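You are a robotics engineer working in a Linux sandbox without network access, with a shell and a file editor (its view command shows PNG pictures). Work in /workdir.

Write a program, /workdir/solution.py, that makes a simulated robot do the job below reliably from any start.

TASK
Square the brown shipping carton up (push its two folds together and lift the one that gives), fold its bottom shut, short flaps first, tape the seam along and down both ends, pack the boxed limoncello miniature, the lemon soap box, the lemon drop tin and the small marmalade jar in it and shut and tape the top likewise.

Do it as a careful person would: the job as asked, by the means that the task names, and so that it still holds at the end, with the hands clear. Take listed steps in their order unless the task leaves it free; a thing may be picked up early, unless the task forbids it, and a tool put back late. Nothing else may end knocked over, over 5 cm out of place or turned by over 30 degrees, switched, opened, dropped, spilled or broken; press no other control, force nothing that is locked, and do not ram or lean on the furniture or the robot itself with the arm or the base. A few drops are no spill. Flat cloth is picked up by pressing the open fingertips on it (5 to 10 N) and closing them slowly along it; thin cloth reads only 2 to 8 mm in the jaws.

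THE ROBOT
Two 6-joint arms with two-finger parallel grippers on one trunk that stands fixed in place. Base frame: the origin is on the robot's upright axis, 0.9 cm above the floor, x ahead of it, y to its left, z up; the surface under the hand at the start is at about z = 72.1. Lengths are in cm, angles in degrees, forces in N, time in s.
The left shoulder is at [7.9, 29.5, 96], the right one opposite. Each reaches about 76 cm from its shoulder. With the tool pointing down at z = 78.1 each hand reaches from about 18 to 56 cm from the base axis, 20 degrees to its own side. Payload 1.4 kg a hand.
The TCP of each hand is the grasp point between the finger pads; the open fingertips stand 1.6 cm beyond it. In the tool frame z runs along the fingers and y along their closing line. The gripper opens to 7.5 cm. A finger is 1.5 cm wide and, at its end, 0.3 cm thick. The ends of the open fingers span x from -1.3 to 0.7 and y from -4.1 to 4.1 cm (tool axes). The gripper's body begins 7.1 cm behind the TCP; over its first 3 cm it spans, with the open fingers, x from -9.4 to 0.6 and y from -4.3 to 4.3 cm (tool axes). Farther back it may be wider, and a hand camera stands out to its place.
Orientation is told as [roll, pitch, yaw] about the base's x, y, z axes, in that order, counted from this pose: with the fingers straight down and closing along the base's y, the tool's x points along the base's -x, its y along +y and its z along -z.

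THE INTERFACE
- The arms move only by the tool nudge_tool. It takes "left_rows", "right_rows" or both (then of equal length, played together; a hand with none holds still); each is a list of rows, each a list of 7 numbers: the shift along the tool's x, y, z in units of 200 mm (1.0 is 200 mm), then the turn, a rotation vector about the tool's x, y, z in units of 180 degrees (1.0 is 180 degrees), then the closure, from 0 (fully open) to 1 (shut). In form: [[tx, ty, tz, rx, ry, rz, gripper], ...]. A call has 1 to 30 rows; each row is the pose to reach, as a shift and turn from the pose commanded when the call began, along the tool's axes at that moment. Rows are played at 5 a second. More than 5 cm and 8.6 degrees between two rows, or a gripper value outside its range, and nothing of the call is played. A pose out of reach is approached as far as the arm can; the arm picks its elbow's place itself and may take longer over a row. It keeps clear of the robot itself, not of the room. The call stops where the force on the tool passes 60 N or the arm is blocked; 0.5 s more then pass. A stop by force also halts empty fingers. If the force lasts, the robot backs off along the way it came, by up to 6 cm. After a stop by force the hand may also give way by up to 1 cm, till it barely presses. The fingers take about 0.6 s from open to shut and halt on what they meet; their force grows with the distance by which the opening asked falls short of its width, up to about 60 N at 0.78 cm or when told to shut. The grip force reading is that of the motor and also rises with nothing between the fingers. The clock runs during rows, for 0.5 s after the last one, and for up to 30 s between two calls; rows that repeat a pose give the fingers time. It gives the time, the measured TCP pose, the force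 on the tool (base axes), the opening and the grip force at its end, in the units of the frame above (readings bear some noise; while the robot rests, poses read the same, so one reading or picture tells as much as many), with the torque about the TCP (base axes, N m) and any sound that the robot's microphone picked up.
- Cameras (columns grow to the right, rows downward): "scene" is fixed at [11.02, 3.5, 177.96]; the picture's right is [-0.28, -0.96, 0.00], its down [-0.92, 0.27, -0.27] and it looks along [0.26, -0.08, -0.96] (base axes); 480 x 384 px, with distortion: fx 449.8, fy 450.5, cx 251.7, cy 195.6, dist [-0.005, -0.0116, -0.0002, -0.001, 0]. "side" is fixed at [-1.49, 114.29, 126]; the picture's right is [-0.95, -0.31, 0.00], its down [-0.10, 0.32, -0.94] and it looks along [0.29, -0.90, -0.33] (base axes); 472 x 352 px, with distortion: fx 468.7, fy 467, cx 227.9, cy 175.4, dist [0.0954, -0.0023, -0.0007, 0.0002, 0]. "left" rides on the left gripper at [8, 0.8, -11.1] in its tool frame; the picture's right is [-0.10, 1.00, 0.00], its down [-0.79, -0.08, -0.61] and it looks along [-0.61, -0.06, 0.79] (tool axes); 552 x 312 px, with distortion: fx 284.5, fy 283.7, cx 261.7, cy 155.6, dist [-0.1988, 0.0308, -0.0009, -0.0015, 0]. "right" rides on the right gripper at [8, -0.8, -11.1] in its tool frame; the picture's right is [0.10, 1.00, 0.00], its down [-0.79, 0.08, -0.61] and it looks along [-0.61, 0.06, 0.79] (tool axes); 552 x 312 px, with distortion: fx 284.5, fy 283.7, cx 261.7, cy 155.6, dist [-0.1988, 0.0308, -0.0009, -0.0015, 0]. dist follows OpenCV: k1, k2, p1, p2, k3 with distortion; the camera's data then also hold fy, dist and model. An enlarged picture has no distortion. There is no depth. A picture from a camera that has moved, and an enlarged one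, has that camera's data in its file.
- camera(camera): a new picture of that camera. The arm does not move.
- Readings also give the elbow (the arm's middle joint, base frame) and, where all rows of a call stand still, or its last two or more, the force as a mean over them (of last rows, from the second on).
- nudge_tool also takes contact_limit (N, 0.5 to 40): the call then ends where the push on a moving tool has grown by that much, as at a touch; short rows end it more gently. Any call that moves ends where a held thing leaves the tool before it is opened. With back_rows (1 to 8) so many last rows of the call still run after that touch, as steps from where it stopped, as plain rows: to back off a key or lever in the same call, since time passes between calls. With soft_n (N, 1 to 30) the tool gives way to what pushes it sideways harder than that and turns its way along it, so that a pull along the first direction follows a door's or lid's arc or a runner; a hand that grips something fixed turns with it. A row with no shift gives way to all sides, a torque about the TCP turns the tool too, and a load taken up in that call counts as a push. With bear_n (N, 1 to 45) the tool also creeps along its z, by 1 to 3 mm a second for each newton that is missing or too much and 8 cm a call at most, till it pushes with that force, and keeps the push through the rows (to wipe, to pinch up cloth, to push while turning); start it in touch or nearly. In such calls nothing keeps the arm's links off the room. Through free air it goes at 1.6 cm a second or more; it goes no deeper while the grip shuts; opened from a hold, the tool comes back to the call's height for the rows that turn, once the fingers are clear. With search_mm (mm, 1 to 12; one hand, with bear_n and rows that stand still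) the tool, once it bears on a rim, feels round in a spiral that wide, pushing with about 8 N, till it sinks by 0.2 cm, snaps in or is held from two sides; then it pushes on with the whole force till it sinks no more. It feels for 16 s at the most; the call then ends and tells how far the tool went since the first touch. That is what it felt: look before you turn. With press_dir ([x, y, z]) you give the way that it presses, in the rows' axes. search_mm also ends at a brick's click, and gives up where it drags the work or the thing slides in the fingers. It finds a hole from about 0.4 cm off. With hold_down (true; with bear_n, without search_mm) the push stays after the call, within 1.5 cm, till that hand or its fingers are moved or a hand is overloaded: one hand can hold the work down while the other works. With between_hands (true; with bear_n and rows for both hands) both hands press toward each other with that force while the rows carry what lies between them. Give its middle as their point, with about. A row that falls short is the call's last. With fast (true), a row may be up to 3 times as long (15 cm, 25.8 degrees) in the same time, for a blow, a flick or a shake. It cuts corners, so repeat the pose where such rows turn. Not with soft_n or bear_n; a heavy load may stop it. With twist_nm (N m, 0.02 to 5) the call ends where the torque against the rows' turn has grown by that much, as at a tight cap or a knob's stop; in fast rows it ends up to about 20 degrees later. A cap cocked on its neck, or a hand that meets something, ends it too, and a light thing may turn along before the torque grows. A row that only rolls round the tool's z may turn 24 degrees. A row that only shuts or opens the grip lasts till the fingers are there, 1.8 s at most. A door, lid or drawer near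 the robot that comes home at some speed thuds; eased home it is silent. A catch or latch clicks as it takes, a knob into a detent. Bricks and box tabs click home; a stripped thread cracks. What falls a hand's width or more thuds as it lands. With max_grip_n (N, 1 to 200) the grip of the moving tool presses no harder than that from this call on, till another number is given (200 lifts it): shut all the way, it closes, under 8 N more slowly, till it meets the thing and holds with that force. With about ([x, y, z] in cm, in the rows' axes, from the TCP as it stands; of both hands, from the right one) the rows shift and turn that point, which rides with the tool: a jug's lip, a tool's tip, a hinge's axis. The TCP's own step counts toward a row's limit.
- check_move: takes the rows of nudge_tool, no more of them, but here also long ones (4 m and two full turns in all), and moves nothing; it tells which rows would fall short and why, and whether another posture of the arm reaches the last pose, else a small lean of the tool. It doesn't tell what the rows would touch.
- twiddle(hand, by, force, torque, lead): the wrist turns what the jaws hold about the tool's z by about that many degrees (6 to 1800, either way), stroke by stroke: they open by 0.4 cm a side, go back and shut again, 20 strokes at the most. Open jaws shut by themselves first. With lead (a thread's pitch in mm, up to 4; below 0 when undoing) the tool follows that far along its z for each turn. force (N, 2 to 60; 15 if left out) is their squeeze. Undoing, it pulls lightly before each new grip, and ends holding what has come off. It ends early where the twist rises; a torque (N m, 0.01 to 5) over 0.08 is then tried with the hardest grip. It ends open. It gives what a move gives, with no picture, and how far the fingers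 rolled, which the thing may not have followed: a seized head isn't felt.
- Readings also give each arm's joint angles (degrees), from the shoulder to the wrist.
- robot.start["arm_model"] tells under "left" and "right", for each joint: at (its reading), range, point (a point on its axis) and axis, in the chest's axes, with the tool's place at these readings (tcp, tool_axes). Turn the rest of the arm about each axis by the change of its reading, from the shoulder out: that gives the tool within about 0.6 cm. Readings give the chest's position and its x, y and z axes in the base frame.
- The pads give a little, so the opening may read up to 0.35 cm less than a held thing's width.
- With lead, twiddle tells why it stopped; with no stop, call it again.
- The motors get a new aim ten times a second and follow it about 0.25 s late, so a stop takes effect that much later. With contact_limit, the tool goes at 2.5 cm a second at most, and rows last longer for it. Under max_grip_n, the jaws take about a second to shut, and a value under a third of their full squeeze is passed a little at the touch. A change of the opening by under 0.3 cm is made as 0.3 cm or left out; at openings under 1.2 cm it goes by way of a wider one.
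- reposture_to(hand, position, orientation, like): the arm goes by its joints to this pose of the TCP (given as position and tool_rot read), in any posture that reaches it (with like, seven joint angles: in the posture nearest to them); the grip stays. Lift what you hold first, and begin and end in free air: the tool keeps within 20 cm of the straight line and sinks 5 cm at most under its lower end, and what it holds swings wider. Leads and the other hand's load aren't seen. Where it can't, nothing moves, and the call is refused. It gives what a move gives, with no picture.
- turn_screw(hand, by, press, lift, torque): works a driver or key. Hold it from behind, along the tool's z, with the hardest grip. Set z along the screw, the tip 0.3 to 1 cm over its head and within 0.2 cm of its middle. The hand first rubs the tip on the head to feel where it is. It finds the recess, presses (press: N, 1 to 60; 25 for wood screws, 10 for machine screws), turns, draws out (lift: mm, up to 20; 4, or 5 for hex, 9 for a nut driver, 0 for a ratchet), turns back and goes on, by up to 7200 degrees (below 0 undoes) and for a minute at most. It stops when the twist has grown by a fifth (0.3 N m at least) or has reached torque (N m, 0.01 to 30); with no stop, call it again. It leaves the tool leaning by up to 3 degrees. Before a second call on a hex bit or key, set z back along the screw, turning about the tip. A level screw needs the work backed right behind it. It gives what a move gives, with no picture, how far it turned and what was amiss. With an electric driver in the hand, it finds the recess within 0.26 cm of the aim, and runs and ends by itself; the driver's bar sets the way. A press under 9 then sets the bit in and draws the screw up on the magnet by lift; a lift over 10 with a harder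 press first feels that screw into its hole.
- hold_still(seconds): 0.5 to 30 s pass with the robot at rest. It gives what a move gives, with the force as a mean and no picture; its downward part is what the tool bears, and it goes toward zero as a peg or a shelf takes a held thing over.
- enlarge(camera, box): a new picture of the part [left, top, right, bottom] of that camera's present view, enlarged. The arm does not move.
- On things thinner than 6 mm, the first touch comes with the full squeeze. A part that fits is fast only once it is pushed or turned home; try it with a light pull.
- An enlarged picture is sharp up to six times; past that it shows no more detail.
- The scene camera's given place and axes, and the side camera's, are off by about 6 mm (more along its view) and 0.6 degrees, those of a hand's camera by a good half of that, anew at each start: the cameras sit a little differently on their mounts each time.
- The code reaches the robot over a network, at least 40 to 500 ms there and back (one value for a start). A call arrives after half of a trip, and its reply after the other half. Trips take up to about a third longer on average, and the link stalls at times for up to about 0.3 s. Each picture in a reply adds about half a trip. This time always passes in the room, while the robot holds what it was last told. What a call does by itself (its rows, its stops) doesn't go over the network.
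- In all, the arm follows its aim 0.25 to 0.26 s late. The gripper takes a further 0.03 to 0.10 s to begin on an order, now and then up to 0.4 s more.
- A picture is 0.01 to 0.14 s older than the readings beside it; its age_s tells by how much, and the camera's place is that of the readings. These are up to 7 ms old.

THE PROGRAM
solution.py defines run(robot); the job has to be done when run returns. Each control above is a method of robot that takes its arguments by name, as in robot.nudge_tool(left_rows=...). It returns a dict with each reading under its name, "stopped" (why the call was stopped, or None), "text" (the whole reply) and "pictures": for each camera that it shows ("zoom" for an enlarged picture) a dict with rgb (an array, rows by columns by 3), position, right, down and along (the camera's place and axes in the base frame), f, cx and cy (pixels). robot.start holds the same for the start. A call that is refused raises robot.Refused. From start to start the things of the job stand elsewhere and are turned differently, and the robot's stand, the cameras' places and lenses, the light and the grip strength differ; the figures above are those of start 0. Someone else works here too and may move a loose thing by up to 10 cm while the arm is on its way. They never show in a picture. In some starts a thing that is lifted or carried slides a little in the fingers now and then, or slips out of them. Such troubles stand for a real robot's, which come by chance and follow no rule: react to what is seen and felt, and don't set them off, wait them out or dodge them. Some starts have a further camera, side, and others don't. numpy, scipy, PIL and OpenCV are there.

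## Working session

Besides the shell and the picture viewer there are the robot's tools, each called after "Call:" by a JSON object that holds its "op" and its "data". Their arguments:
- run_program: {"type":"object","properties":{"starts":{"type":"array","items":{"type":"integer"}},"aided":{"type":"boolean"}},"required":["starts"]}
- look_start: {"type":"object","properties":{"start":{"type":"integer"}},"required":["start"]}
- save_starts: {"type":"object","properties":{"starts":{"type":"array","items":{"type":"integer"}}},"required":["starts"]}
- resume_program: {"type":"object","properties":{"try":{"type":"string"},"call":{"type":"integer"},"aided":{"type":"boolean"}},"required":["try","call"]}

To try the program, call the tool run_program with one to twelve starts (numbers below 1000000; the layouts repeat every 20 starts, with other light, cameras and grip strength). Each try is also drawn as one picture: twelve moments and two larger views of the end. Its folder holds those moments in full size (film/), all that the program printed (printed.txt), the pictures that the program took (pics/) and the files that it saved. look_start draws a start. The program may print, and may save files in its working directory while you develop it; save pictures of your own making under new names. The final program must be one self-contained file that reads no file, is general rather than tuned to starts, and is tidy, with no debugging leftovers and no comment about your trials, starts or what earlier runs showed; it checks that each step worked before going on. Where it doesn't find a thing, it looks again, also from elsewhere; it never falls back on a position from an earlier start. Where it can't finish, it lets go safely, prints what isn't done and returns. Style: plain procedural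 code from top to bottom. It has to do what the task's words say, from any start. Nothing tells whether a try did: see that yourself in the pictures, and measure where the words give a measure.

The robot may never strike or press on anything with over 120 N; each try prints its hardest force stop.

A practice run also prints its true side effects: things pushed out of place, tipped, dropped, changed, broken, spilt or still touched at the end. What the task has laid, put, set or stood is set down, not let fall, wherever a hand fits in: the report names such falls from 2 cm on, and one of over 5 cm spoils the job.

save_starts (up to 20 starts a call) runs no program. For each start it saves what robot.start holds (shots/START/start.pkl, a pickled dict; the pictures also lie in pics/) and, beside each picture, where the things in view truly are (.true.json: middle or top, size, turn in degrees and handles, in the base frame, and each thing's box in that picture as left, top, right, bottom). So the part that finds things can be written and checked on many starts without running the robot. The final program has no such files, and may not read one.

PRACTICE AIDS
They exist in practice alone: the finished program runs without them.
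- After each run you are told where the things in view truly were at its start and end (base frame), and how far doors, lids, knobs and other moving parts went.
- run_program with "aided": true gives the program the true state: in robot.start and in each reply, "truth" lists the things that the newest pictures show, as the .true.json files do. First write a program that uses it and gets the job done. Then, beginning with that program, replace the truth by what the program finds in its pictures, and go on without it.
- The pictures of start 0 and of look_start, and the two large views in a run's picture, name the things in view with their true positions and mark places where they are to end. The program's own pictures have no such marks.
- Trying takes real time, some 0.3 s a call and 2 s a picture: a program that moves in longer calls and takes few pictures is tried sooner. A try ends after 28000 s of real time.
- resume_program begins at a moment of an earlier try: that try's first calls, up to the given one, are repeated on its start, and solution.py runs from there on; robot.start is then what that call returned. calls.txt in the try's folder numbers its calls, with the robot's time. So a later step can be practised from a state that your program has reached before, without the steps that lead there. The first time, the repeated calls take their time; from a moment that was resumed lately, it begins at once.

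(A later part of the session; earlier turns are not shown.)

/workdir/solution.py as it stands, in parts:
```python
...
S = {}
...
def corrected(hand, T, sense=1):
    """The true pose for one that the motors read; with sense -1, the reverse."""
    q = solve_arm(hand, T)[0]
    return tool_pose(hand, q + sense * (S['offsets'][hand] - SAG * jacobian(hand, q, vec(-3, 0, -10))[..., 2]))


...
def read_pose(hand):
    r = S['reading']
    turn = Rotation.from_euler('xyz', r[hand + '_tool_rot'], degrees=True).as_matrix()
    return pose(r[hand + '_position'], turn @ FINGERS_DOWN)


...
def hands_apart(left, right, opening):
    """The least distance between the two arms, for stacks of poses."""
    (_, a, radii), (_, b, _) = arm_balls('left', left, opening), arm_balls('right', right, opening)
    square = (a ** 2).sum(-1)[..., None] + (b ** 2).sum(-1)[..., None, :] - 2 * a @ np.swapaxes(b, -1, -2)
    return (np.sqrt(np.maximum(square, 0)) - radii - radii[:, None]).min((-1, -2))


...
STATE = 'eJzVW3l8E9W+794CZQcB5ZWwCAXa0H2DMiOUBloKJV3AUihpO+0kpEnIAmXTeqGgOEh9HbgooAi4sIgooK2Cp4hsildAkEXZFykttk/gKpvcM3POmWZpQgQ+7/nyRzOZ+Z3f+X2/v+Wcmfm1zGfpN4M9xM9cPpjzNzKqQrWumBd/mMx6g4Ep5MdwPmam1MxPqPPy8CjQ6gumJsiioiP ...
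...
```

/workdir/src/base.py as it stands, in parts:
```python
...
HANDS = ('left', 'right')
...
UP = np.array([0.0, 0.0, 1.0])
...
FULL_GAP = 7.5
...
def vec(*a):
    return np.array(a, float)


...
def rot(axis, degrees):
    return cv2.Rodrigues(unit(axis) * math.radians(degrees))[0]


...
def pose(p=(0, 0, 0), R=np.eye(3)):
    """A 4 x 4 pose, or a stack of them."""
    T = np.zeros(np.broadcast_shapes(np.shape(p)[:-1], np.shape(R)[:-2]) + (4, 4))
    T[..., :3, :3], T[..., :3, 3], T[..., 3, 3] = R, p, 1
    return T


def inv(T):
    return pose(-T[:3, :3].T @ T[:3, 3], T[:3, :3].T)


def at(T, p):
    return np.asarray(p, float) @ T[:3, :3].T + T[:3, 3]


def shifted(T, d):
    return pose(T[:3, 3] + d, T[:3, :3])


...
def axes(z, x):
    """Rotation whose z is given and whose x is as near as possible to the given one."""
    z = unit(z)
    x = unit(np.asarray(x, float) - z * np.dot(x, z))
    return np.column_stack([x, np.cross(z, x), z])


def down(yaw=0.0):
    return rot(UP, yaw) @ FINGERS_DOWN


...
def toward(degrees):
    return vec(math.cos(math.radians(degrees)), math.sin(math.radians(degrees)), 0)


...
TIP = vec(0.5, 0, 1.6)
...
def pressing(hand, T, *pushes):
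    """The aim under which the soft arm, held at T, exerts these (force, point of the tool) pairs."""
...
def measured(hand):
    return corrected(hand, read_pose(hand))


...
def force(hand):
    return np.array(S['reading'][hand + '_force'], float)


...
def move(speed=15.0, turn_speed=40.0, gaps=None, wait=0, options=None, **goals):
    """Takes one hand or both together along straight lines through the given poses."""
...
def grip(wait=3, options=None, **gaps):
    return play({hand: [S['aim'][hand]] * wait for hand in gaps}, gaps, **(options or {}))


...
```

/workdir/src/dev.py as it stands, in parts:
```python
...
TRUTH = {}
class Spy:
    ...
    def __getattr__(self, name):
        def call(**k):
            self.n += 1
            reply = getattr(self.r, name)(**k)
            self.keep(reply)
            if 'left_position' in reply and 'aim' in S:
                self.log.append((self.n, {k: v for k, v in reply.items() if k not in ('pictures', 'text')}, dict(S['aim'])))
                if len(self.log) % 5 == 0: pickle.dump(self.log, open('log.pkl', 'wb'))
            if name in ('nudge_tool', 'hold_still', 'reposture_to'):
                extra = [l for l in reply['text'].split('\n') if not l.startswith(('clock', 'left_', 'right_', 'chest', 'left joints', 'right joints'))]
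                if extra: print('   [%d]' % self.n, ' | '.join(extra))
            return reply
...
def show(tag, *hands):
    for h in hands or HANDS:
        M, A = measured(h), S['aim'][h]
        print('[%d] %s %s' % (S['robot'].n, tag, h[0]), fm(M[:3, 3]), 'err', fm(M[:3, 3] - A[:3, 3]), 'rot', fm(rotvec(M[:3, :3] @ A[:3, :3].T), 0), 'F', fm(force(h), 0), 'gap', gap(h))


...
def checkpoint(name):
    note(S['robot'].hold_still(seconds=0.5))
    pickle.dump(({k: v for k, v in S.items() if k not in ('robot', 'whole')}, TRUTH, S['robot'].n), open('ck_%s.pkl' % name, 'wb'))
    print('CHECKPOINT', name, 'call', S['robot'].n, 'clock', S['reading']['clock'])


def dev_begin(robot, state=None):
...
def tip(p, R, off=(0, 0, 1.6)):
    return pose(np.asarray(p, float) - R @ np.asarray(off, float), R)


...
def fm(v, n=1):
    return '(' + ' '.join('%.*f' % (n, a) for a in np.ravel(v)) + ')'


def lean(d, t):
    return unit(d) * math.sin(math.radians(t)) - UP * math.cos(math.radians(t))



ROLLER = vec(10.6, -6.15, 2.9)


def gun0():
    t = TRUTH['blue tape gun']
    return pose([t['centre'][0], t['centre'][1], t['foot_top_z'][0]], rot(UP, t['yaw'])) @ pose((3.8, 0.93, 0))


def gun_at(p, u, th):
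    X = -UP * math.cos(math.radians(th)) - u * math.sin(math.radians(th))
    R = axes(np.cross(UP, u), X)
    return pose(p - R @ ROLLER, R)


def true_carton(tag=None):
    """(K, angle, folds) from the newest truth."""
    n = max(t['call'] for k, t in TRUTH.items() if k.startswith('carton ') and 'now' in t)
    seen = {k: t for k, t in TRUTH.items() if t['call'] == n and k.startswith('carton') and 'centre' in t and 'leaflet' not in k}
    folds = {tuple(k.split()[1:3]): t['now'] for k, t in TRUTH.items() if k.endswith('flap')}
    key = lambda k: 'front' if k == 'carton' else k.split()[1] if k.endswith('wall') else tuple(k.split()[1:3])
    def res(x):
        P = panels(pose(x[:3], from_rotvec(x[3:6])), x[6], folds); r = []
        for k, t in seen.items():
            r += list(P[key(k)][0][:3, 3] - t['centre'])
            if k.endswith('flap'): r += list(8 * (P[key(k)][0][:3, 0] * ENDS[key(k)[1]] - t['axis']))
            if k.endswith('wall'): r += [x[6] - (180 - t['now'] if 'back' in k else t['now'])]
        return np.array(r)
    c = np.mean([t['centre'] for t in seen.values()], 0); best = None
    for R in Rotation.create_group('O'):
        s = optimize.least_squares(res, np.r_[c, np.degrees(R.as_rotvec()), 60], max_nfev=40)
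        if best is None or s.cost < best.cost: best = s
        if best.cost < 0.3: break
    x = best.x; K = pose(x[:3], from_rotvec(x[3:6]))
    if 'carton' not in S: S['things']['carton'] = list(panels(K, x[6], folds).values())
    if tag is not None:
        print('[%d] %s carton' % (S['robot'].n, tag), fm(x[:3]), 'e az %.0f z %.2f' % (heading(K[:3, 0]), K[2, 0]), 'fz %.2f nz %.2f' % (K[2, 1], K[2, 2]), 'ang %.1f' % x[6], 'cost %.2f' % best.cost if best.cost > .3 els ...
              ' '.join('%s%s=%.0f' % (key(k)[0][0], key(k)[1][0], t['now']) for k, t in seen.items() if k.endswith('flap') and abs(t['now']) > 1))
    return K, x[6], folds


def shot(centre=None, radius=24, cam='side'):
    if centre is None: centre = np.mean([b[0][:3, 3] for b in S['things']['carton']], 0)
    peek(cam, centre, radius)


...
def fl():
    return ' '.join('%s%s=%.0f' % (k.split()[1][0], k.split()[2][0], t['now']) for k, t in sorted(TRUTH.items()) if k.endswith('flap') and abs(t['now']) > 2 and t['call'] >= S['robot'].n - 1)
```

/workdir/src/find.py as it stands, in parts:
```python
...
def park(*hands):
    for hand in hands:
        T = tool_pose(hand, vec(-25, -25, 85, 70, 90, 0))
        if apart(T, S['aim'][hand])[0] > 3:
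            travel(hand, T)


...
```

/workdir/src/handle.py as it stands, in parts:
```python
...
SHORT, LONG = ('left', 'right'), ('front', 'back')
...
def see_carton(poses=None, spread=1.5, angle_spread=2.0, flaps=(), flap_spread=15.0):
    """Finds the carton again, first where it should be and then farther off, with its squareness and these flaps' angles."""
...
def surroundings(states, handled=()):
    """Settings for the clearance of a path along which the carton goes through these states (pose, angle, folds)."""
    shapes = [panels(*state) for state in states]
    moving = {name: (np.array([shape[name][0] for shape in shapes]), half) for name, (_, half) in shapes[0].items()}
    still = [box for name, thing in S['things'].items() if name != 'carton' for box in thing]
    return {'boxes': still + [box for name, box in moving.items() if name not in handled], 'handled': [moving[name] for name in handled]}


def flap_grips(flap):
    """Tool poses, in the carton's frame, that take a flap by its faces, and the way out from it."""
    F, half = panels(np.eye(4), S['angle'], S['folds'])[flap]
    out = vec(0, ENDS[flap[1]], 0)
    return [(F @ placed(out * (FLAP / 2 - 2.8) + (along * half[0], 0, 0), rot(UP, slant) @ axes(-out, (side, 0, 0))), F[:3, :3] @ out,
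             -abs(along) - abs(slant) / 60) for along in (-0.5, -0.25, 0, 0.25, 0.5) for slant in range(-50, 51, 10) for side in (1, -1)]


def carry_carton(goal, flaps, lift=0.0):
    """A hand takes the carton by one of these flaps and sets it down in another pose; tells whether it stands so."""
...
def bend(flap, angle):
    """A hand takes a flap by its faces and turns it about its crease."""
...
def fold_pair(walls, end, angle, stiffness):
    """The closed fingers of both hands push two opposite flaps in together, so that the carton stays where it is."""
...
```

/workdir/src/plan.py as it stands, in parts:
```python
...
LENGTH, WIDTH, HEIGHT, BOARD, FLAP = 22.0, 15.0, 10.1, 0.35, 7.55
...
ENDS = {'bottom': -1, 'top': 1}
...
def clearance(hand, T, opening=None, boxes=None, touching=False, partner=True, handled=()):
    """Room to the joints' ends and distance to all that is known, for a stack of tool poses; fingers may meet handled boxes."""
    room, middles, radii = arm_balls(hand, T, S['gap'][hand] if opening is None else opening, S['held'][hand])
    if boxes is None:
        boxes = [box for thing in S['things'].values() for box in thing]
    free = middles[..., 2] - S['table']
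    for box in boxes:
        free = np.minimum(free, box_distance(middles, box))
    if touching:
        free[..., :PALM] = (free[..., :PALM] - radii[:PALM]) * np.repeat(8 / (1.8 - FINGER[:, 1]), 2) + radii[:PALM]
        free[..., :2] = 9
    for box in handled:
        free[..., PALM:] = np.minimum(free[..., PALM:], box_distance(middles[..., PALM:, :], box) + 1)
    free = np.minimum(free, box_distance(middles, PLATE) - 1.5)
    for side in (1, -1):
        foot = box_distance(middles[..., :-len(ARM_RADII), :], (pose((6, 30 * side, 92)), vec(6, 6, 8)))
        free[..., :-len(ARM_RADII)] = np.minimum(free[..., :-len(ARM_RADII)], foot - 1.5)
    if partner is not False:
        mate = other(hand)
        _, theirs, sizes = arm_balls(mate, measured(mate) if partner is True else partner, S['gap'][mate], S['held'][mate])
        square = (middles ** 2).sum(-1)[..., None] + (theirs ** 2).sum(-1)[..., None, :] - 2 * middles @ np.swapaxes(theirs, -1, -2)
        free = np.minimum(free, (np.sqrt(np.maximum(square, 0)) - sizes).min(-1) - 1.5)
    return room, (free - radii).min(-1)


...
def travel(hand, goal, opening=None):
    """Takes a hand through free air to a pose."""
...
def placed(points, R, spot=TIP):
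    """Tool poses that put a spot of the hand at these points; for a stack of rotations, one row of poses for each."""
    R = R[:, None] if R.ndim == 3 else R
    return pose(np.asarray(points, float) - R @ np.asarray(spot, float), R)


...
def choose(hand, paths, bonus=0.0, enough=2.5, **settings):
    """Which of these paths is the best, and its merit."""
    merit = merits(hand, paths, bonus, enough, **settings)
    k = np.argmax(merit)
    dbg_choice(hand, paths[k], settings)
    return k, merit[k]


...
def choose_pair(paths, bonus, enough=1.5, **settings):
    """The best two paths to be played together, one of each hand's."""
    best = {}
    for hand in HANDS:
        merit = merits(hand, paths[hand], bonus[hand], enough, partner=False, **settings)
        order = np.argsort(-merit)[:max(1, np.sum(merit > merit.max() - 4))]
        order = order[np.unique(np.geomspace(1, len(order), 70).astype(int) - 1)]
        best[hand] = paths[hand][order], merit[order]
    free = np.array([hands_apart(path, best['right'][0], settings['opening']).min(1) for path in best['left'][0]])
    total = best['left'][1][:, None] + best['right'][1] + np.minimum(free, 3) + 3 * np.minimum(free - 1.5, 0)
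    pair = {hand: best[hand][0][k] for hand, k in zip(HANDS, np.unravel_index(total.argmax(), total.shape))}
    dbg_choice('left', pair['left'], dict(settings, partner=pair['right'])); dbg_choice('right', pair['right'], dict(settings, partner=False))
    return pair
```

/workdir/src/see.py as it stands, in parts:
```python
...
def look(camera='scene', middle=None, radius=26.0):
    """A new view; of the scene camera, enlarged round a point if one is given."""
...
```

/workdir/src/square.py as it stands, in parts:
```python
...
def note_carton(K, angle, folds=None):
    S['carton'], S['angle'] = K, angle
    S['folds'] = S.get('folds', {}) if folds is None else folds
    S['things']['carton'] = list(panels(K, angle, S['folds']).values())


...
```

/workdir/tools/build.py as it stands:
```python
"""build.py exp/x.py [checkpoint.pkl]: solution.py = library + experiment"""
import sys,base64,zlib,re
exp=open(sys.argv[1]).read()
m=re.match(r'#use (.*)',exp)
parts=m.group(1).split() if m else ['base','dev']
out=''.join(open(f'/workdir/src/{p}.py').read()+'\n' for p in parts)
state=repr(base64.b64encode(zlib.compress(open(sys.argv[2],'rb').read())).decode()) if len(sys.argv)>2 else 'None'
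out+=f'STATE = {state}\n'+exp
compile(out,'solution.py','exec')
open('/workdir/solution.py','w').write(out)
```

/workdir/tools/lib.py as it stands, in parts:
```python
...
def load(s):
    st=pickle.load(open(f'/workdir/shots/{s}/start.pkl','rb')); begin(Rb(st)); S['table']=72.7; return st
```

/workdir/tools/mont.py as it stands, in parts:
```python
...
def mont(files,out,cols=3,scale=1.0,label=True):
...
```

Call:
{"op": "resume_program", "data": {"try": "043_start15", "call": 180, "aided": true}}

```text
start 15: the program crashed; ended at 585 s after 49 calls; force stops 0; side effects: none; picture: runs/044_start15/film.png
truly, at the start (base frame, cm): brown shipping carton middle [49.6, -11.7, 72.2], turned -96.0 degrees; boxed limoncello miniature middle [62.2, 21.3, 74.7], turned 172.0 degrees; brown shipping carton inside top [45.1, -11.2, 79.9], turned -96.0 degrees; lemon soap box middle [63.9, 29.9, 74.3], turned 172.0 degrees; lemon drop tin middle [64.5, 9.8, 74.2], turned 169.0 degrees; small marmalade jar middle [55.7, 11.5, 74.8], turned 169.0 degrees; brown shipping carton front bottom flap middle [40.7, -10.8, 72.2], turned to 0.0 degrees (shut 90.0, open 0.0); brown shipping carton back bottom flap middle [39.2, -25.7, 73.1], turned to 0.0 degrees (shut 90.0, open 0.0); brown shipping carton left bottom flap middle [41.5, -7.3, 72.8], turned to 0.0 degrees (shut 90.0, open 0.0); brown shipping carton back wall middle [48.0, -26.6, 73.1], turned to 178.0 degrees (shut 90.0, open 0.0); brown shipping carton left wall middle [49.9, -8.2, 72.8], turned to 2.0 degrees (shut 90.0, open 0.0); terracotta tile middle [45.8, 64.3, 72.5], turned -88.0 degrees; brown shipping carton front top flap middle [58.4, -12.6, 72.2], turned to 0.0 degrees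 (shut 90.0, open 0.0); brown shipping carton left top flap middle [58.4, -9.1, 72.8], turned to 0.0 degrees (shut 90.0, open 0.0); brown shipping carton back top flap middle [56.9, -27.5, 73.1], turned to 0.0 degrees (shut 90.0, open 0.0); folded blue t-shirt middle [65.2, 64.1, 77.2], turned -87.0 degrees
truly, at the end (base frame, cm): brown shipping carton middle [36.1, -22.0, 84.7], turned -80.0 degrees; boxed limoncello miniature middle [62.2, 21.3, 74.7], turned 172.0 degrees; brown shipping carton inside top [43.7, -20.7, 89.1], turned -80.0 degrees; lemon soap box middle [63.9, 29.9, 74.3], turned 172.0 degrees; lemon drop tin middle [64.5, 9.8, 74.2], turned 169.0 degrees; small marmalade jar middle [55.7, 11.5, 74.8], turned 169.0 degrees; brown shipping carton front bottom flap middle [36.0, -22.1, 93.5], turned to -1.3 degrees (shut 90.0, open 0.0); brown shipping carton back bottom flap middle [49.7, -19.9, 93.2], turned to 24.4 degrees (shut 90.0, open 0.0); brown shipping carton right bottom flap middle [45.0, -28.1, 89.7], turned to 85.0 degrees (shut 90.0, open 0.0); brown shipping carton left bottom flap middle [42.4, -13.6, 89.7], turned to 84.1 degrees (shut 90.0, open 0.0); brown shipping carton back wall middle [51.3, -19.6, 84.7], turned to 90.9 degrees (shut 90.0, open 0.0); brown shipping carton left wall middle [41.8, -9.8, 84.7], turned to 89.1 degrees (shut 90.0, open 0.0); brown shipping carton right wall middle [45.6, -31.8, 84.7], turned to 89.1 degrees (shut 90.0, open 0.0); brown shipping carton front top flap middle [36.1, -22.0, 75.8], turned to 0.2 degrees (shut 90.0, open 0.0); brown shipping carton back top flap middle [51.2, -19.6, 75.8], turned to 1.0 degrees (shut 90.0, open 0.0); brown shipping carton left top flap middle [41.8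, -9.8, 76.2], turned to 0.0 degrees (shut 90.0, open 0.0)
truly, parts that move: brown shipping carton front bottom flap turns from 90 (shut) to 0 (open) degrees: 0 at the start, -1.3 to 0 on the way, -1.3 at the end; brown shipping carton back bottom flap turns from 90 (shut) to 0 (open) degrees: 0 at the start, -1.7 to 49.8 on the way, 24.4 at the end; brown shipping carton left bottom flap turns from 90 (shut) to 0 (open) degrees: 0 at the start, 0 to 148.1 on the way, 84.1 at the end; brown shipping carton back wall turns from 90 (shut) to 0 (open) degrees: 178 at the start, 90.1 to 178 on the way, 90.9 at the end; brown shipping carton left wall turns from 90 (shut) to 0 (open) degrees: 2 at the start, 2 to 89.9 on the way, 89.1 at the end; brown shipping carton front top flap turns from 90 (shut) to 0 (open) degrees: 0 at the start, 0 to 1.7 on the way, 0.2 at the end; brown shipping carton left top flap turns from 90 (shut) to 0 (open) degrees: 0 at the start, 0 to 0 on the way, 0 at the end; brown shipping carton back top flap turns from 90 (shut) to 0 (open) degrees: 0 at the start, -1.1 to 3.2 on the way, 1 at the end
pinched 3.33 of 3.31 lb=137 rb=66; [186] free carton (45.3 -14.7 84.7) e az -94 z -0.00 fz -1.00 nz -0.00 ang 87.4  fb=-1 rb=66 bb=-1 lb=78
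pinched 3.32 of 3.31 lb=78 rb=138; [191] free carton (44.3 -18.5 84.7) e az -88 z -0.00 fz -1.00 nz -0.00 ang 87.4  fb=-1 rb=78 bb=-1 lb=78
[197] bent 0.24 carton (44.7 -18.6 84.7) e az -88 z 0.00 fz -1.00 nz 0.00 ang 89.9  fb=-1 rb=78 bb=13 lb=78 ft=2
[201] free carton (43.3 -18.8 84.7) e az -86 z 0.00 fz -1.00 nz 0.00 ang 88.4  fb=-1 rb=78 bb=1 lb=78 ft=1
pinched 2.64 of 2.79 lb=148 rb=78; [208] free carton (42.9 -16.7 84.7) e az -91 z -0.00 fz -1.00 nz 0.00 ang 87.6  fb=-1 rb=78 bb=1 lb=84
pinched 2.79 of 2.79 lb=84 rb=146; [213] free carton (41.9 -21.0 84.7) e az -83 z 0.00 fz -1.00 nz -0.00 ang 87.4  fb=-1 rb=87 bb=1 lb=84
[219] bent 0.26 carton (44.9 -20.6 84.7) e az -82 z -0.00 fz -1.00 nz 0.00 ang 89.5  fb=-1 rb=87 bb=50 lb=87 bt=3
[223] free carton (43.7 -20.8 84.7) e az -80 z -0.00 fz -1.00 nz 0.00 ang 89.1  fb=-1 rb=85 bb=24 lb=84
CHECKPOINT back call 226 clock 566.9
   choose l free 0.1 room 28 z (0.32 -0.56 -0.77) q (58 46 67 27 89 -62)
   choose r free 5.0 room 16 z (0.20 0.05 -0.98) q (6 20 100 49 88 91)
   [229] right hand out of reach, approached as far as the arm can: row 15 (row 15: the arm would meet the other arm; short by 2.4 cm and 3.0 degrees)
Traceback (most recent call last):
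  File "solution.py", line 1293, in run
    fold_pair(LONG,'bottom',92,0.8); see_carton(flaps=[(w,'bottom') for w in LONG]); checkpoint('long')
    ~~~~~~~~~^^^^^^^^^^^^^^^^^^^^^^
  File "solution.py", line 1078, in fold_pair
    travel(hand, paths[hand][0], 0.1)
    ~~~~~~^^^^^^^^^^^^^^^^^^^^^^^^^^^
  File "solution.py", line 418, in travel
    if play({hand: route(hand, S['aim'][hand], goal) + [goal]}, {hand: before if opening is None else opening}):
       ~~~~^^^^^^^^^^^^^^^^^^^^^^^^^^^^^^^^^^^^^^^^^^^^^^^^^^^^^^^^^^^^^^^^^^^^^^^^^^^^^^^^^^^^^^^^^^^^^^^^^^^^
  File "solution.py", line 274, in play
    raise Failed('a hand fell short')
<run_path>.Failed: a hand fell short
```

```bash
cd /workdir; tail -3 runs/044_start15/calls.txt | cut -c1-600; cat > /tmp/r.py <<'E'
import runpy,numpy as np,pickle
G=runpy.run_path('/workdir/solution.py')['run'].__globals__; globals().update(G)
S.update(pickle.load(open('runs/044_start15/ck_back.pkl','rb'))[0])
for f in ('043','044'):
  for n,r,aim in pickle.load(open(f'runs/{f}_start15/log.pkl','rb'))[-3:]:
    S['reading']=r
    print(f,n,'%.1f %.1f'%(hands_apart(read_pose('left'),read_pose('right'),0.1),hands_apart(corrected('left',aim['left'],-1),corrected('right',aim['right'],-1),0.1)))
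E
python /tmp/r.py; sed -i "s/if len(self.log) % 5 == 0: pickle/if len(self.log) % 5 == 0 or 'out of reach' in reply['text']: pickle/" src/dev.py; cat exp/g1.py
```

```text
227 579.2 s nudge_tool
228 580.3 s nudge_tool
229 584.5 s nudge_tool
043 182 43.7 43.5
043 184 3.2 2.6
043 185 2.0 1.3
044 224 43.0 42.8
044 226 43.0 42.8
044 227 13.4 13.5
def run(robot):
    robot=dev_begin(robot)
    move(right=eased('right',pose((52,-50,98),down(-20))),wait=2)
    robot.camera(camera='right')
    if 'blue tape gun' not in TRUTH: TRUTH['blue tape gun']=dict(centre=[56.7,-51.5,75],yaw=-3,foot_top_z=[72,78],call=0)
    print(TRUTH['blue tape gun'])
    G=gun0(); tau=35
    H=tip((-8.3,-2.75,0.7),axes(lean(vec(1,0,0),tau),vec(-1,0,0)))
    S['H']=H
    move(right=shifted(G@H,(0,0,8)),wait=2); robot.camera(camera='right')
    move(right=G@H,speed=6,wait=2); show('at','right'); robot.camera(camera='right')
    grip(right=0); show('grip','right')
    move(right=shifted(G@H,(0,0,12)),speed=8,wait=3); show('lift','right'); robot.camera(camera='right'); tstate(gun=True)
    peek('side',at(G,(0,0,12)),22)
    u=toward(170)
    T=gun_at(vec(58,-27,80),u,20)@H
    move(right=[shifted(G@H,(-3,0,24)),T],speed=10,turn_speed=30,wait=3); show('up','right'); robot.camera(camera='right'); tstate(gun=True)
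    print('expected centre',at(measured('right')@inv(H),(-3.8,-0.93,2.9)))
    peek('side',vec(55,-27,88),25)
    checkpoint('gun')
```

```bash
cd /workdir; sed -i 's/- sizes).min(-1) - 1.5)/- sizes).min(-1) - 3)/; s/np.minimum(free, 3) + 3 \* np.minimum(free - 1.5, 0)/np.minimum(free, 5) + 3 * np.minimum(free - 3.5, 0)/' src/plan.py
python - <<'E'
s=open('src/handle.py').read()
s=s.replace("(along * half[0], 0, 0), rot","(along * (half[0] - 2.5), 0, 0), rot").replace("for along in (-0.5, -0.25, 0, 0.25, 0.5) for slant in range(-50, 51, 10)","for along in np.linspace(-1, 1, 7) for slant in range(-60, 61, 10)")
s+='''

def seam_point(end, along, rise=0.0):
    return at(S['carton'], (along, ENDS[end] * (HEIGHT / 2 + BOARD / 2 + rise), 0))


def hold_shut(end, along):
    """The open fingers of the left hand, one on either side of the seam, press both long flaps down."""
    K, flaps = S['carton'], [(wall, end) for wall in LONG]
    turns = np.array([rot(K[:3, 2], lean) @ axes(-UP, side * K[:3, 0]) for side in (1, -1) for lean in range(-50, 51, 5)])
    paths = placed([seam_point(end, along, 9), seam_point(end, along)], turns)
    shut = (K, S['angle'], {**S['folds'], **{flap: 90 for flap in flaps}})
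    above, T = paths[choose('left', paths, bonus=3 * turns[:, 2, 2], opening=FULL_GAP, touching=True, **surroundings([(K, S['angle'], S['folds']), shut], flaps))[0]]
    travel('left', above, FULL_GAP)
    move(speed=4, wait=2, left=pressing('left', T, (-20 * UP, TIP)))
    note_carton(*shut)
    return T
'''
open('src/handle.py','w').write(s)
E
cat > exp/e19.py <<'E'
#use base plan see find square handle dev
def run(robot):
    robot=dev_begin(robot,STATE); S['whole']=look()
    F,B=('front','bottom'),('back','bottom')
    carry_carton(pose((45,-17,0),rot(UP,-25)@rot((1,0,0),-90)),[F],1.5)
    for f,a in ((F,70),(B,75)):
        bend(f,a); park(*HANDS); see_carton(flaps=[F,B])
    checkpoint('long')
    S['hold']=hold_shut('bottom',-3); true_carton('held'); show('','left'); shot()
    checkpoint('held')
E
python tools/build.py exp/e19.py runs/044_start15/ck_back.pkl && time python tools/dry.py 15 v | tail -20
```

```text
CHECKPOINT long call 265 clock 0.0
[268]  l (34.4 -6.9 77.8) err (-0.0 0.0 -0.0) rot (0 0 0) F (0 -0 -1) gap 7.5
CHECKPOINT held call 270 clock 0.0
dry ok
real	0m2.809s
user	0m2.903s
sys	0m0.105s
```

```bash
cd /workdir; sed -i "s/move(speed=4, wait=2, left=pressing('left', T, (-20 \* UP, TIP)))/move(speed=4, wait=2, left=[shifted(T, 5 * UP), pressing('left', shifted(T, 2 * UP), (-7 * UP, TIP)), pressing('left', T, (-16 * UP, TIP))])/" src/handle.py; sed -i "s/S\['whole'\]=look()$/S['whole']=look(); S['verbose']=True/" exp/e19.py; python tools/build.py exp/e19.py runs/044_start15/ck_back.pkl && time python tools/dry.py 15 v | tail -20
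```

```text
   choose l free 2.5 room 31 z (0.78 -0.37 -0.50) q (68 39 66 24 126 25)
   choose r free 3.0 room 4 z (0.16 -0.07 -0.98) q (6 27 66 79 95 31)
   seen (45.0 -17.0 83.9) az -25 (88.6) share 1.00 wide 0.0
   choose l free -0.8 room 23 z (0.66 -0.64 -0.40) q (56 17 113 -16 101 46)
   choose r free -1.4 room 5 z (0.53 -0.67 -0.51) q (28 35 72 55 148 26)
   seen (45.0 -17.0 83.9) az -25 (88.6 37.0 24.4) share 1.00 wide 0.0
   choose l free -0.9 room 13 z (0.92 -0.07 -0.38) q (69 36 82 17 147 -5)
   choose r free -1.2 room 22 z (0.27 0.58 -0.77) q (5 16 98 44 56 37)
   seen (45.0 -17.0 83.9) az -25 (88.6 37.0 40.0) share 1.00 wide 0.0
CHECKPOINT long call 265 clock 0.0
   choose l free 2.0 room 24 z (0.69 -0.32 -0.64) q (57 41 77 17 114 22)
[267]  l (36.0 -8.8 79.8) err (-0.0 0.0 -0.0) rot (0 0 0) F (0 -0 -1) gap 7.5
CHECKPOINT held call 269 clock 0.0
dry ok
real	0m2.895s
user	0m2.984s
sys	0m0.113s
```

```bash
cd /workdir; cat > exp/e19.py <<'E'
#use base plan see find square handle dev
def run(robot):
    robot=dev_begin(robot,STATE); S['whole']=look(); S['verbose']=True
    F,B=('front','bottom'),('back','bottom')
    carry_carton(pose((45,-17,0),rot(UP,-25)@rot((1,0,0),-90)),[F],1.5)
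    bend(F,48); park(*HANDS); see_carton(flaps=[F,B]); checkpoint('bent')
    fold_pair(LONG,'bottom',88,0.8); see_carton(flaps=[F,B])
    checkpoint('long')
    S['hold']=hold_shut('bottom',-3); true_carton('held'); show('','left'); shot()
    checkpoint('held')
E
python tools/build.py exp/e19.py runs/044_start15/ck_back.pkl && time python tools/dry.py 15 v | grep choose
```

```text
   choose l free 2.5 room 31 z (0.78 -0.37 -0.50) q (68 39 66 24 126 25)
   choose r free 3.0 room 4 z (0.16 -0.07 -0.98) q (6 27 66 79 95 31)
   choose l free -0.4 room 41 z (0.70 -0.55 -0.46) q (61 20 101 -2 111 38)
   choose r free 1.4 room 8 z (0.58 -0.56 -0.59) q (56 10 118 66 143 -104)
   choose l free 0.4 room 12 z (0.20 -0.35 -0.91) q (42 51 53 52 83 104)
   choose r free 5.6 room 11 z (0.08 0.30 -0.95) q (8 38 69 65 73 -6)Traceback (most recent call last):
  File "/workdir/tools/dry.py", line 23, in <module>
    G['run'](R()); print('dry ok')
    ~~~~~~~~^^^^^
  File "/workdir/solution.py", line 1305, in run
    fold_pair(LONG,'bottom',88,0.8); see_carton(flaps=[F,B])
    ~~~~~~~~~^^^^^^^^^^^^^^^^^^^^^^
  File "/workdir/solution.py", line 1083, in fold_pair
    move(**{hand: shifted(S['aim'][hand], -5 * S['aim'][hand][:3, 2]) for hand in HANDS}); true_carton('free')
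    ~~~~^^^^^^^^^^^^^^^^^^^^^^^^^^^^^^^^^^^^^^^^^^^^^^^^^^^^^^^^^^^^^^^^^^^^^^^^^^^^^^^^^
  File "/workdir/solution.py", line 296, in move
    return play(paths, gaps, **(options or {}))
  File "/workdir/solution.py", line 258, in play
    raise Failed('the %s hand cannot reach %s %s room %.1f plate %.1f' % (hand, np.round(T[:3, 3]), np.round(solve_arm(hand, T)[0]), room, (box_distance(middles, PLATE) - radii).min()))
<run_path>.Failed: the right hand cannot reach [ 45. -25. 101.] [  2.  35.  52.  87.  73. -13.] room -0.9 plate 15.3

real	0m6.077s
user	0m5.460s
sys	0m0.815s
```

```bash
cd /workdir; sed -i "s/    move(\*\*{hand: shifted(S\['aim'\]\[hand\], -5 \* S\['aim'\]\[hand\]\[:3, 2\]) for hand in HANDS}); true_carton('free')/    true_carton('free')/" src/handle.py; python tools/build.py exp/e19.py runs/044_start15/ck_back.pkl && time python tools/dry.py 15 | tail -1
```

```text
dry ok
real	0m6.215s
user	0m5.666s
sys	0m0.746s
```

Call:
{"op": "resume_program", "data": {"try": "044_start15", "call": 226, "aided": true}}

```text
start 15: the program ran to its end; ended at 683 s after 46 calls; force stops 0; side effects: order carton back bottom is still touched; order carton front bottom is still touched; picture: runs/045_start15/film.png
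truly, at the start (base frame, cm): brown shipping carton middle [49.6, -11.7, 72.2], turned -96.0 degrees; boxed limoncello miniature middle [62.2, 21.3, 74.7], turned 172.0 degrees; brown shipping carton inside top [45.1, -11.2, 79.9], turned -96.0 degrees; lemon soap box middle [63.9, 29.9, 74.3], turned 172.0 degrees; lemon drop tin middle [64.5, 9.8, 74.2], turned 169.0 degrees; small marmalade jar middle [55.7, 11.5, 74.8], turned 169.0 degrees; brown shipping carton front bottom flap middle [40.7, -10.8, 72.2], turned to 0.0 degrees (shut 90.0, open 0.0); brown shipping carton back bottom flap middle [39.2, -25.7, 73.1], turned to 0.0 degrees (shut 90.0, open 0.0); brown shipping carton left bottom flap middle [41.5, -7.3, 72.8], turned to 0.0 degrees (shut 90.0, open 0.0); brown shipping carton back wall middle [48.0, -26.6, 73.1], turned to 178.0 degrees (shut 90.0, open 0.0); brown shipping carton left wall middle [49.9, -8.2, 72.8], turned to 2.0 degrees (shut 90.0, open 0.0); terracotta tile middle [45.8, 64.3, 72.5], turned -88.0 degrees; brown shipping carton front top flap middle [58.4, -12.6, 72.2], turned to 0.0 degrees (shut 90.0, open 0.0); brown shipping carton left top flap middle [58.4, -9.1, 72.8], turned to 0.0 degrees (shut 90.0, open 0.0); brown shipping carton back top flap middle [56.9, -27.5, 73.1], turned to 0.0 degrees (shut 90.0, open 0.0); folded blue t-shirt middle [65.2, 64.1, 77.2], turned -87.0 degrees
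truly, at the end (base frame, cm): brown shipping carton middle [42.1, -24.9, 84.7], turned -26.0 degrees; boxed limoncello miniature middle [62.2, 21.3, 74.7], turned 172.0 degrees; brown shipping carton inside top [45.4, -18.0, 89.1], turned -26.0 degrees; lemon soap box middle [63.9, 29.9, 74.3], turned 172.0 degrees; lemon drop tin middle [64.5, 9.8, 74.2], turned 169.0 degrees; small marmalade jar middle [55.7, 11.5, 74.8], turned 169.0 degrees; brown shipping carton left bottom flap middle [38.9, -14.9, 89.3], turned to 90.0 degrees (shut 90.0, open 0.0); brown shipping carton back bottom flap middle [47.5, -14.7, 89.7], turned to 90.0 degrees (shut 90.0, open 0.0); brown shipping carton front bottom flap middle [43.7, -21.4, 89.7], turned to 90.3 degrees (shut 90.0, open 0.0); brown shipping carton left wall middle [35.5, -13.2, 84.7], turned to 88.3 degrees (shut 90.0, open 0.0); brown shipping carton back wall middle [49.1, -11.2, 84.7], turned to 91.7 degrees (shut 90.0, open 0.0); brown shipping carton right bottom flap middle [52.3, -21.2, 89.3], turned to 90.0 degrees (shut 90.0, open 0.0); brown shipping carton right wall middle [55.7, -22.9, 84.7], turned to 88.3 degrees (shut 90.0, open 0.0); brown shipping carton left top flap middle [35.5, -13.2, 76.2], turned to 0.0 degrees (shut 90.0, open 0.0); brown shipping carton back top flap middle [49.1, -11.2, 75.8], turned to 0.1 degrees (shut 90.0, open 0.0); brown shipping carton front top flap middle [42.1, -24.8, 75.8], turned to 0.7 degrees (shut 90.0, open 0.0)
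truly, parts that move: brown shipping carton front bottom flap turns from 90 (shut) to 0 (open) degrees: 0 at the start, -1.3 to 90.3 on the way, 90.3 at the end; brown shipping carton back bottom flap turns from 90 (shut) to 0 (open) degrees: 0 at the start, -1.5 to 90 on the way, 90 at the end; brown shipping carton left bottom flap turns from 90 (shut) to 0 (open) degrees: 0 at the start, 0 to 148.1 on the way, 90 at the end; brown shipping carton back wall turns from 90 (shut) to 0 (open) degrees: 178 at the start, 90 to 178 on the way, 91.7 at the end; brown shipping carton left wall turns from 90 (shut) to 0 (open) degrees: 2 at the start, 2 to 90 on the way, 88.3 at the end; brown shipping carton front top flap turns from 90 (shut) to 0 (open) degrees: 0 at the start, 0 to 1.7 on the way, 0.7 at the end; brown shipping carton left top flap turns from 90 (shut) to 0 (open) degrees: 0 at the start, 0 to 0 on the way, 0 at the end; brown shipping carton back top flap turns from 90 (shut) to 0 (open) degrees: 0 at the start, -1.1 to 3.2 on the way, 0.1 at the end
   choose l free 2.5 room 31 z (0.78 -0.37 -0.50) q (68 39 66 24 126 25)
   choose r free 3.0 room 4 z (0.16 -0.07 -0.98) q (6 27 66 79 95 31)
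   seen (45.3 -17.6 83.9) az -27 (88.8) share 0.87 wide 0.0
   choose l free -0.4 room 42 z (0.68 -0.57 -0.46) q (61 21 100 -2 108 37)
   choose r free 1.4 room 7 z (0.57 -0.58 -0.59) q (55 11 116 67 143 -103)
[248] bent 0.26 carton (45.7 -17.8 85.0) e az -28 z 0.03 fz -1.00 nz -0.00 ang 90.0  fb=44 rb=86 bb=24 lb=86
[252] free carton (45.5 -17.7 84.7) e az -27 z 0.00 fz -1.00 nz 0.00 ang 89.3  fb=21 rb=84 bb=24 lb=84
   seen (45.6 -17.5 83.9) az -27 (89.0 20.0 25.3) share 0.86 wide 0.0
CHECKPOINT bent call 255 clock 631.0
   choose l free -0.1 room 12 z (0.20 -0.35 -0.91) q (43 49 57 51 83 104)
   choose r free 6.0 room 40 z (0.37 0.37 -0.85) q (4 16 107 32 70 24)
[258] 22 carton (45.5 -17.8 84.7) e az -27 z 0.00 fz -1.00 nz 0.00 ang 89.3  fb=21 rb=84 bb=24 lb=84
[259] 44 carton (45.5 -17.8 84.7) e az -27 z -0.00 fz -1.00 nz 0.00 ang 89.9  fb=38 rb=86 bb=38 lb=86
[260] 66 carton (45.5 -17.8 84.7) e az -27 z -0.00 fz -1.00 nz -0.00 ang 89.9  fb=55 rb=87 bb=54 lb=87
[261] 88 carton (45.5 -17.9 84.7) e az -27 z -0.00 fz -1.00 nz -0.00 ang 89.9  fb=84 rb=89 bb=82 lb=89
[263] free carton (45.6 -18.0 84.7) e az -26 z -0.00 fz -1.00 nz 0.00 ang 88.2  fb=45 rb=88 bb=43 lb=88
   seen (45.7 -17.7 83.9) az -26 (88.3 43.4 47.7) share 0.78 wide 0.0
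CHECKPOINT long call 267 clock 666.7
   choose l free 2.0 room 20 z (0.69 -0.33 -0.64) q (57 43 73 18 113 21)
[270] held carton (45.6 -18.0 84.7) e az -26 z -0.00 fz -1.00 nz 0.00 ang 88.3  fb=90 rb=90 bb=90 lb=90
[270]  l (41.9 -15.9 90.3) err (5.2 -6.4 10.8) rot (-18 -15 2) F (-2 2 15) gap 7.5
CHECKPOINT held call 272 clock 683.3
```

```bash
cd /workdir; ls runs/*/ck_gun.pkl; d=$(dirname $(ls runs/*/ck_gun.pkl | tail -1)); ls $d/pics/*.png | tail -8; python - <<E
import sys,glob; sys.path.insert(0,'tools'); from mont import mont
f=sorted(glob.glob('$d/pics/*.png'))
mont([sorted(glob.glob('runs/045*/pics/*.png'))[-1]]+[x for x in f if '000_' not in x][:2]+f[-1:],'view/a.png',2,1.3)
E
```

```text
runs/015_start15/ck_gun.pkl
runs/015_start15/pics/000_side.png
runs/015_start15/pics/002_right.png
runs/015_start15/pics/005_right.png
runs/015_start15/pics/007_right.png
runs/015_start15/pics/011_right.png
runs/015_start15/pics/012_zoom.png
runs/015_start15/pics/015_right.png
runs/015_start15/pics/016_zoom.png
```

View /workdir/view/a.png

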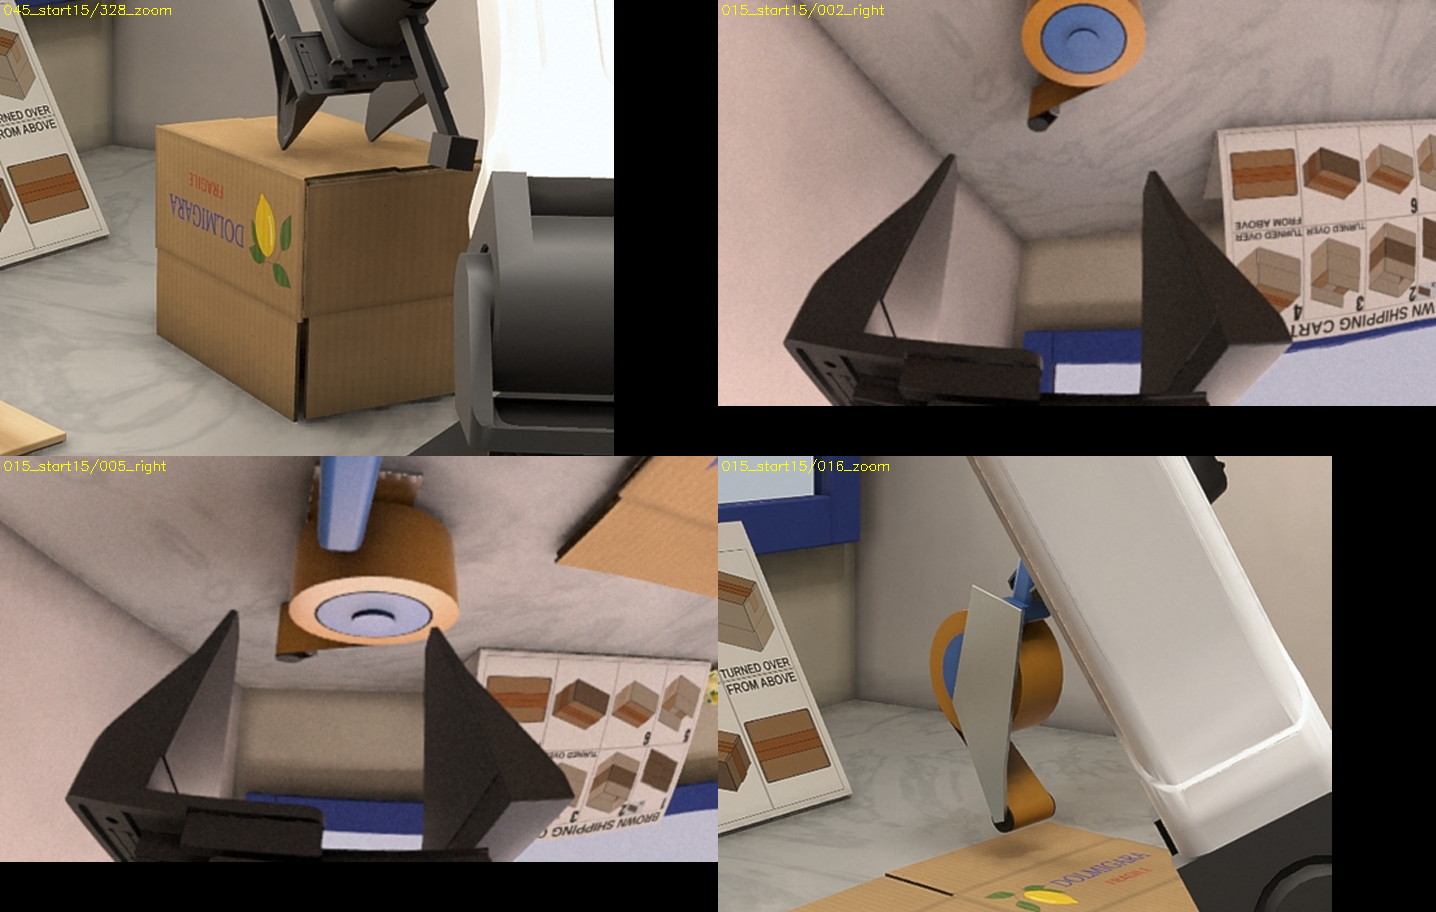

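```bash
cd /workdir; cat > src/tape.py <<'E'
# ---------------------------------------------------------------- the tape gun

ROLLER, ROLLER_RADIUS, GUN_WEIGHT, GUN_MIDDLE = vec(10.6, -6.15, 2.9), 1.2, 4.7, vec(-1, -0.5, 2.5)
GUN_BALLS = np.array([(*(2.8 * toward(a))[:2], 2.9, 3.1) for a in range(0, 360, 45)] + [(x, -2.75, 2.9, 1.8) for x in (-11, -14, -17.3)]
                     + [(6.5, -3.5, 2.9, 2.2)])


def gun_at(point, way, pitch):
    """The gun's pose with its roller at a point, heading this way, its handle tilted forward from upright."""
    R = axes(np.cross(UP, way), -UP * math.cos(math.radians(pitch)) - way * math.sin(math.radians(pitch)))
    return placed(point, R, ROLLER)
E
python - <<'E'
s=open('/workdir/src/dev.py').read()
a=s.index('def gun_at'); b=s.index('def true_carton')
s=s[:a]+s[b:]
s=s.replace("ROLLER = vec(10.6, -6.15, 2.9)\n","")
open('/workdir/src/dev.py','w').write(s)
E
cat > exp/t1.py <<'E'
#use base plan see find square handle tape dev
def run(robot):
    robot=dev_begin(robot,STATE); S['whole']=look()
    TRUTH.setdefault('blue tape gun',dict(centre=[56.7,-51.5,75],yaw=-3,foot_top_z=[72,78],call=0))
    G=gun0(); G[2,3]=S['table']; S['G0']=G
    H=S['H']=tip((-8.3,-2.75,0.9),axes(lean(vec(1,0,0),35),vec(-1,0,0)))
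    travel('right',shifted(G@H,8*UP),7); move(right=G@H,speed=6,wait=2); look('right'); grip(right=0,wait=5)
    S['things'].pop('blue tape gun',None)
    S['held']['right']=np.column_stack([at(inv(H),GUN_BALLS[:,:3]),GUN_BALLS[:,3]])
    move(right=shifted(G@H,(0,0,14)),speed=8,wait=3); look('right')
    K=S['carton']; u=-K[:3,0]; top=seam_point('bottom',0)
    def A(s,z,th,F=vec(0,0,0)): return pressing('right',gun_at(top+u*s+UP*z,u,th)@H,(UP*GUN_WEIGHT,at(inv(H),GUN_MIDDLE)),(F,at(inv(H),ROLLER)))
    def rep(t):
        G=measured('right')@inv(H); d=at(G,ROLLER)-top
        print(t,'roller',fm([d@u,d@np.cross(UP,u),d[2]]),'F',fm(force('right'),0),fl())
    travel('right',A(-15,2,-5)); move(right=A(-15,-5,-5),speed=6,wait=2); rep('off'); shot(cam='scene'); look('right')
    checkpoint('gun')
    move(right=A(-12.55,-5,-5,5*u),speed=3,wait=4); rep('wall'); look('right')
    move(right=A(-12.55,-1,-5,5*u),speed=3,wait=2); rep('up'); look('right')
    move(right=[A(-11.35-1.2*math.cos(a),1.2*math.sin(a),0,5*(u*math.cos(a)-UP*math.sin(a))) for a in np.radians([0,30,60,90])],speed=3,wait=2); rep('edge')
    move(right=A(-6,1.2,10,-6*UP),speed=3,wait=2); rep('top'); look('right'); shot(cam='scene'); shot()
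    true_carton(''); print([k for k,t in TRUTH.items() if 'tape' in k]); checkpoint('top')
E
python tools/build.py exp/t1.py runs/045_start15/ck_held.pkl && time python tools/dry.py 15 v| tail -12
```

```text
Traceback (most recent call last):
  File "/workdir/tools/dry.py", line 23, in <module>
    G['run'](R()); print('dry ok')
    ~~~~~~~~^^^^^
  File "/workdir/solution.py", line 1319, in run
    travel('right',A(-15,2,-5)); move(right=A(-15,-5,-5),speed=6,wait=2); rep('off'); shot(cam='scene'); look('right')
                   ~^^^^^^^^^^
  File "/workdir/solution.py", line 1315, in A
    def A(s,z,th,F=vec(0,0,0)): return pressing('right',gun_at(top+u*s+UP*z,u,th)@H,(UP*GUN_WEIGHT,at(inv(H),GUN_MIDDLE)),(F,at(inv(H),ROLLER)))
                                       ~~~~~~~~^^^^^^^^^^^^^^^^^^^^^^^^^^^^^^^^^^^^^^^^^^^^^^^^^^^^^^^^^^^^^^^^^^^^^^^^^^^^^^^^^^^^^^^^^^^^^^^^^
  File "/workdir/solution.py", line 219, in pressing
    raise Failed('the %s hand cannot reach %s %s' % (hand, np.round(T[:3, 3]), np.round(q)))
<run_path>.Failed: the right hand cannot reach [ 64. -26. 111.] [-12.  60.  14.  91.  36. 114.]

real	0m0.522s
user	0m0.611s
sys	0m0.054s
```

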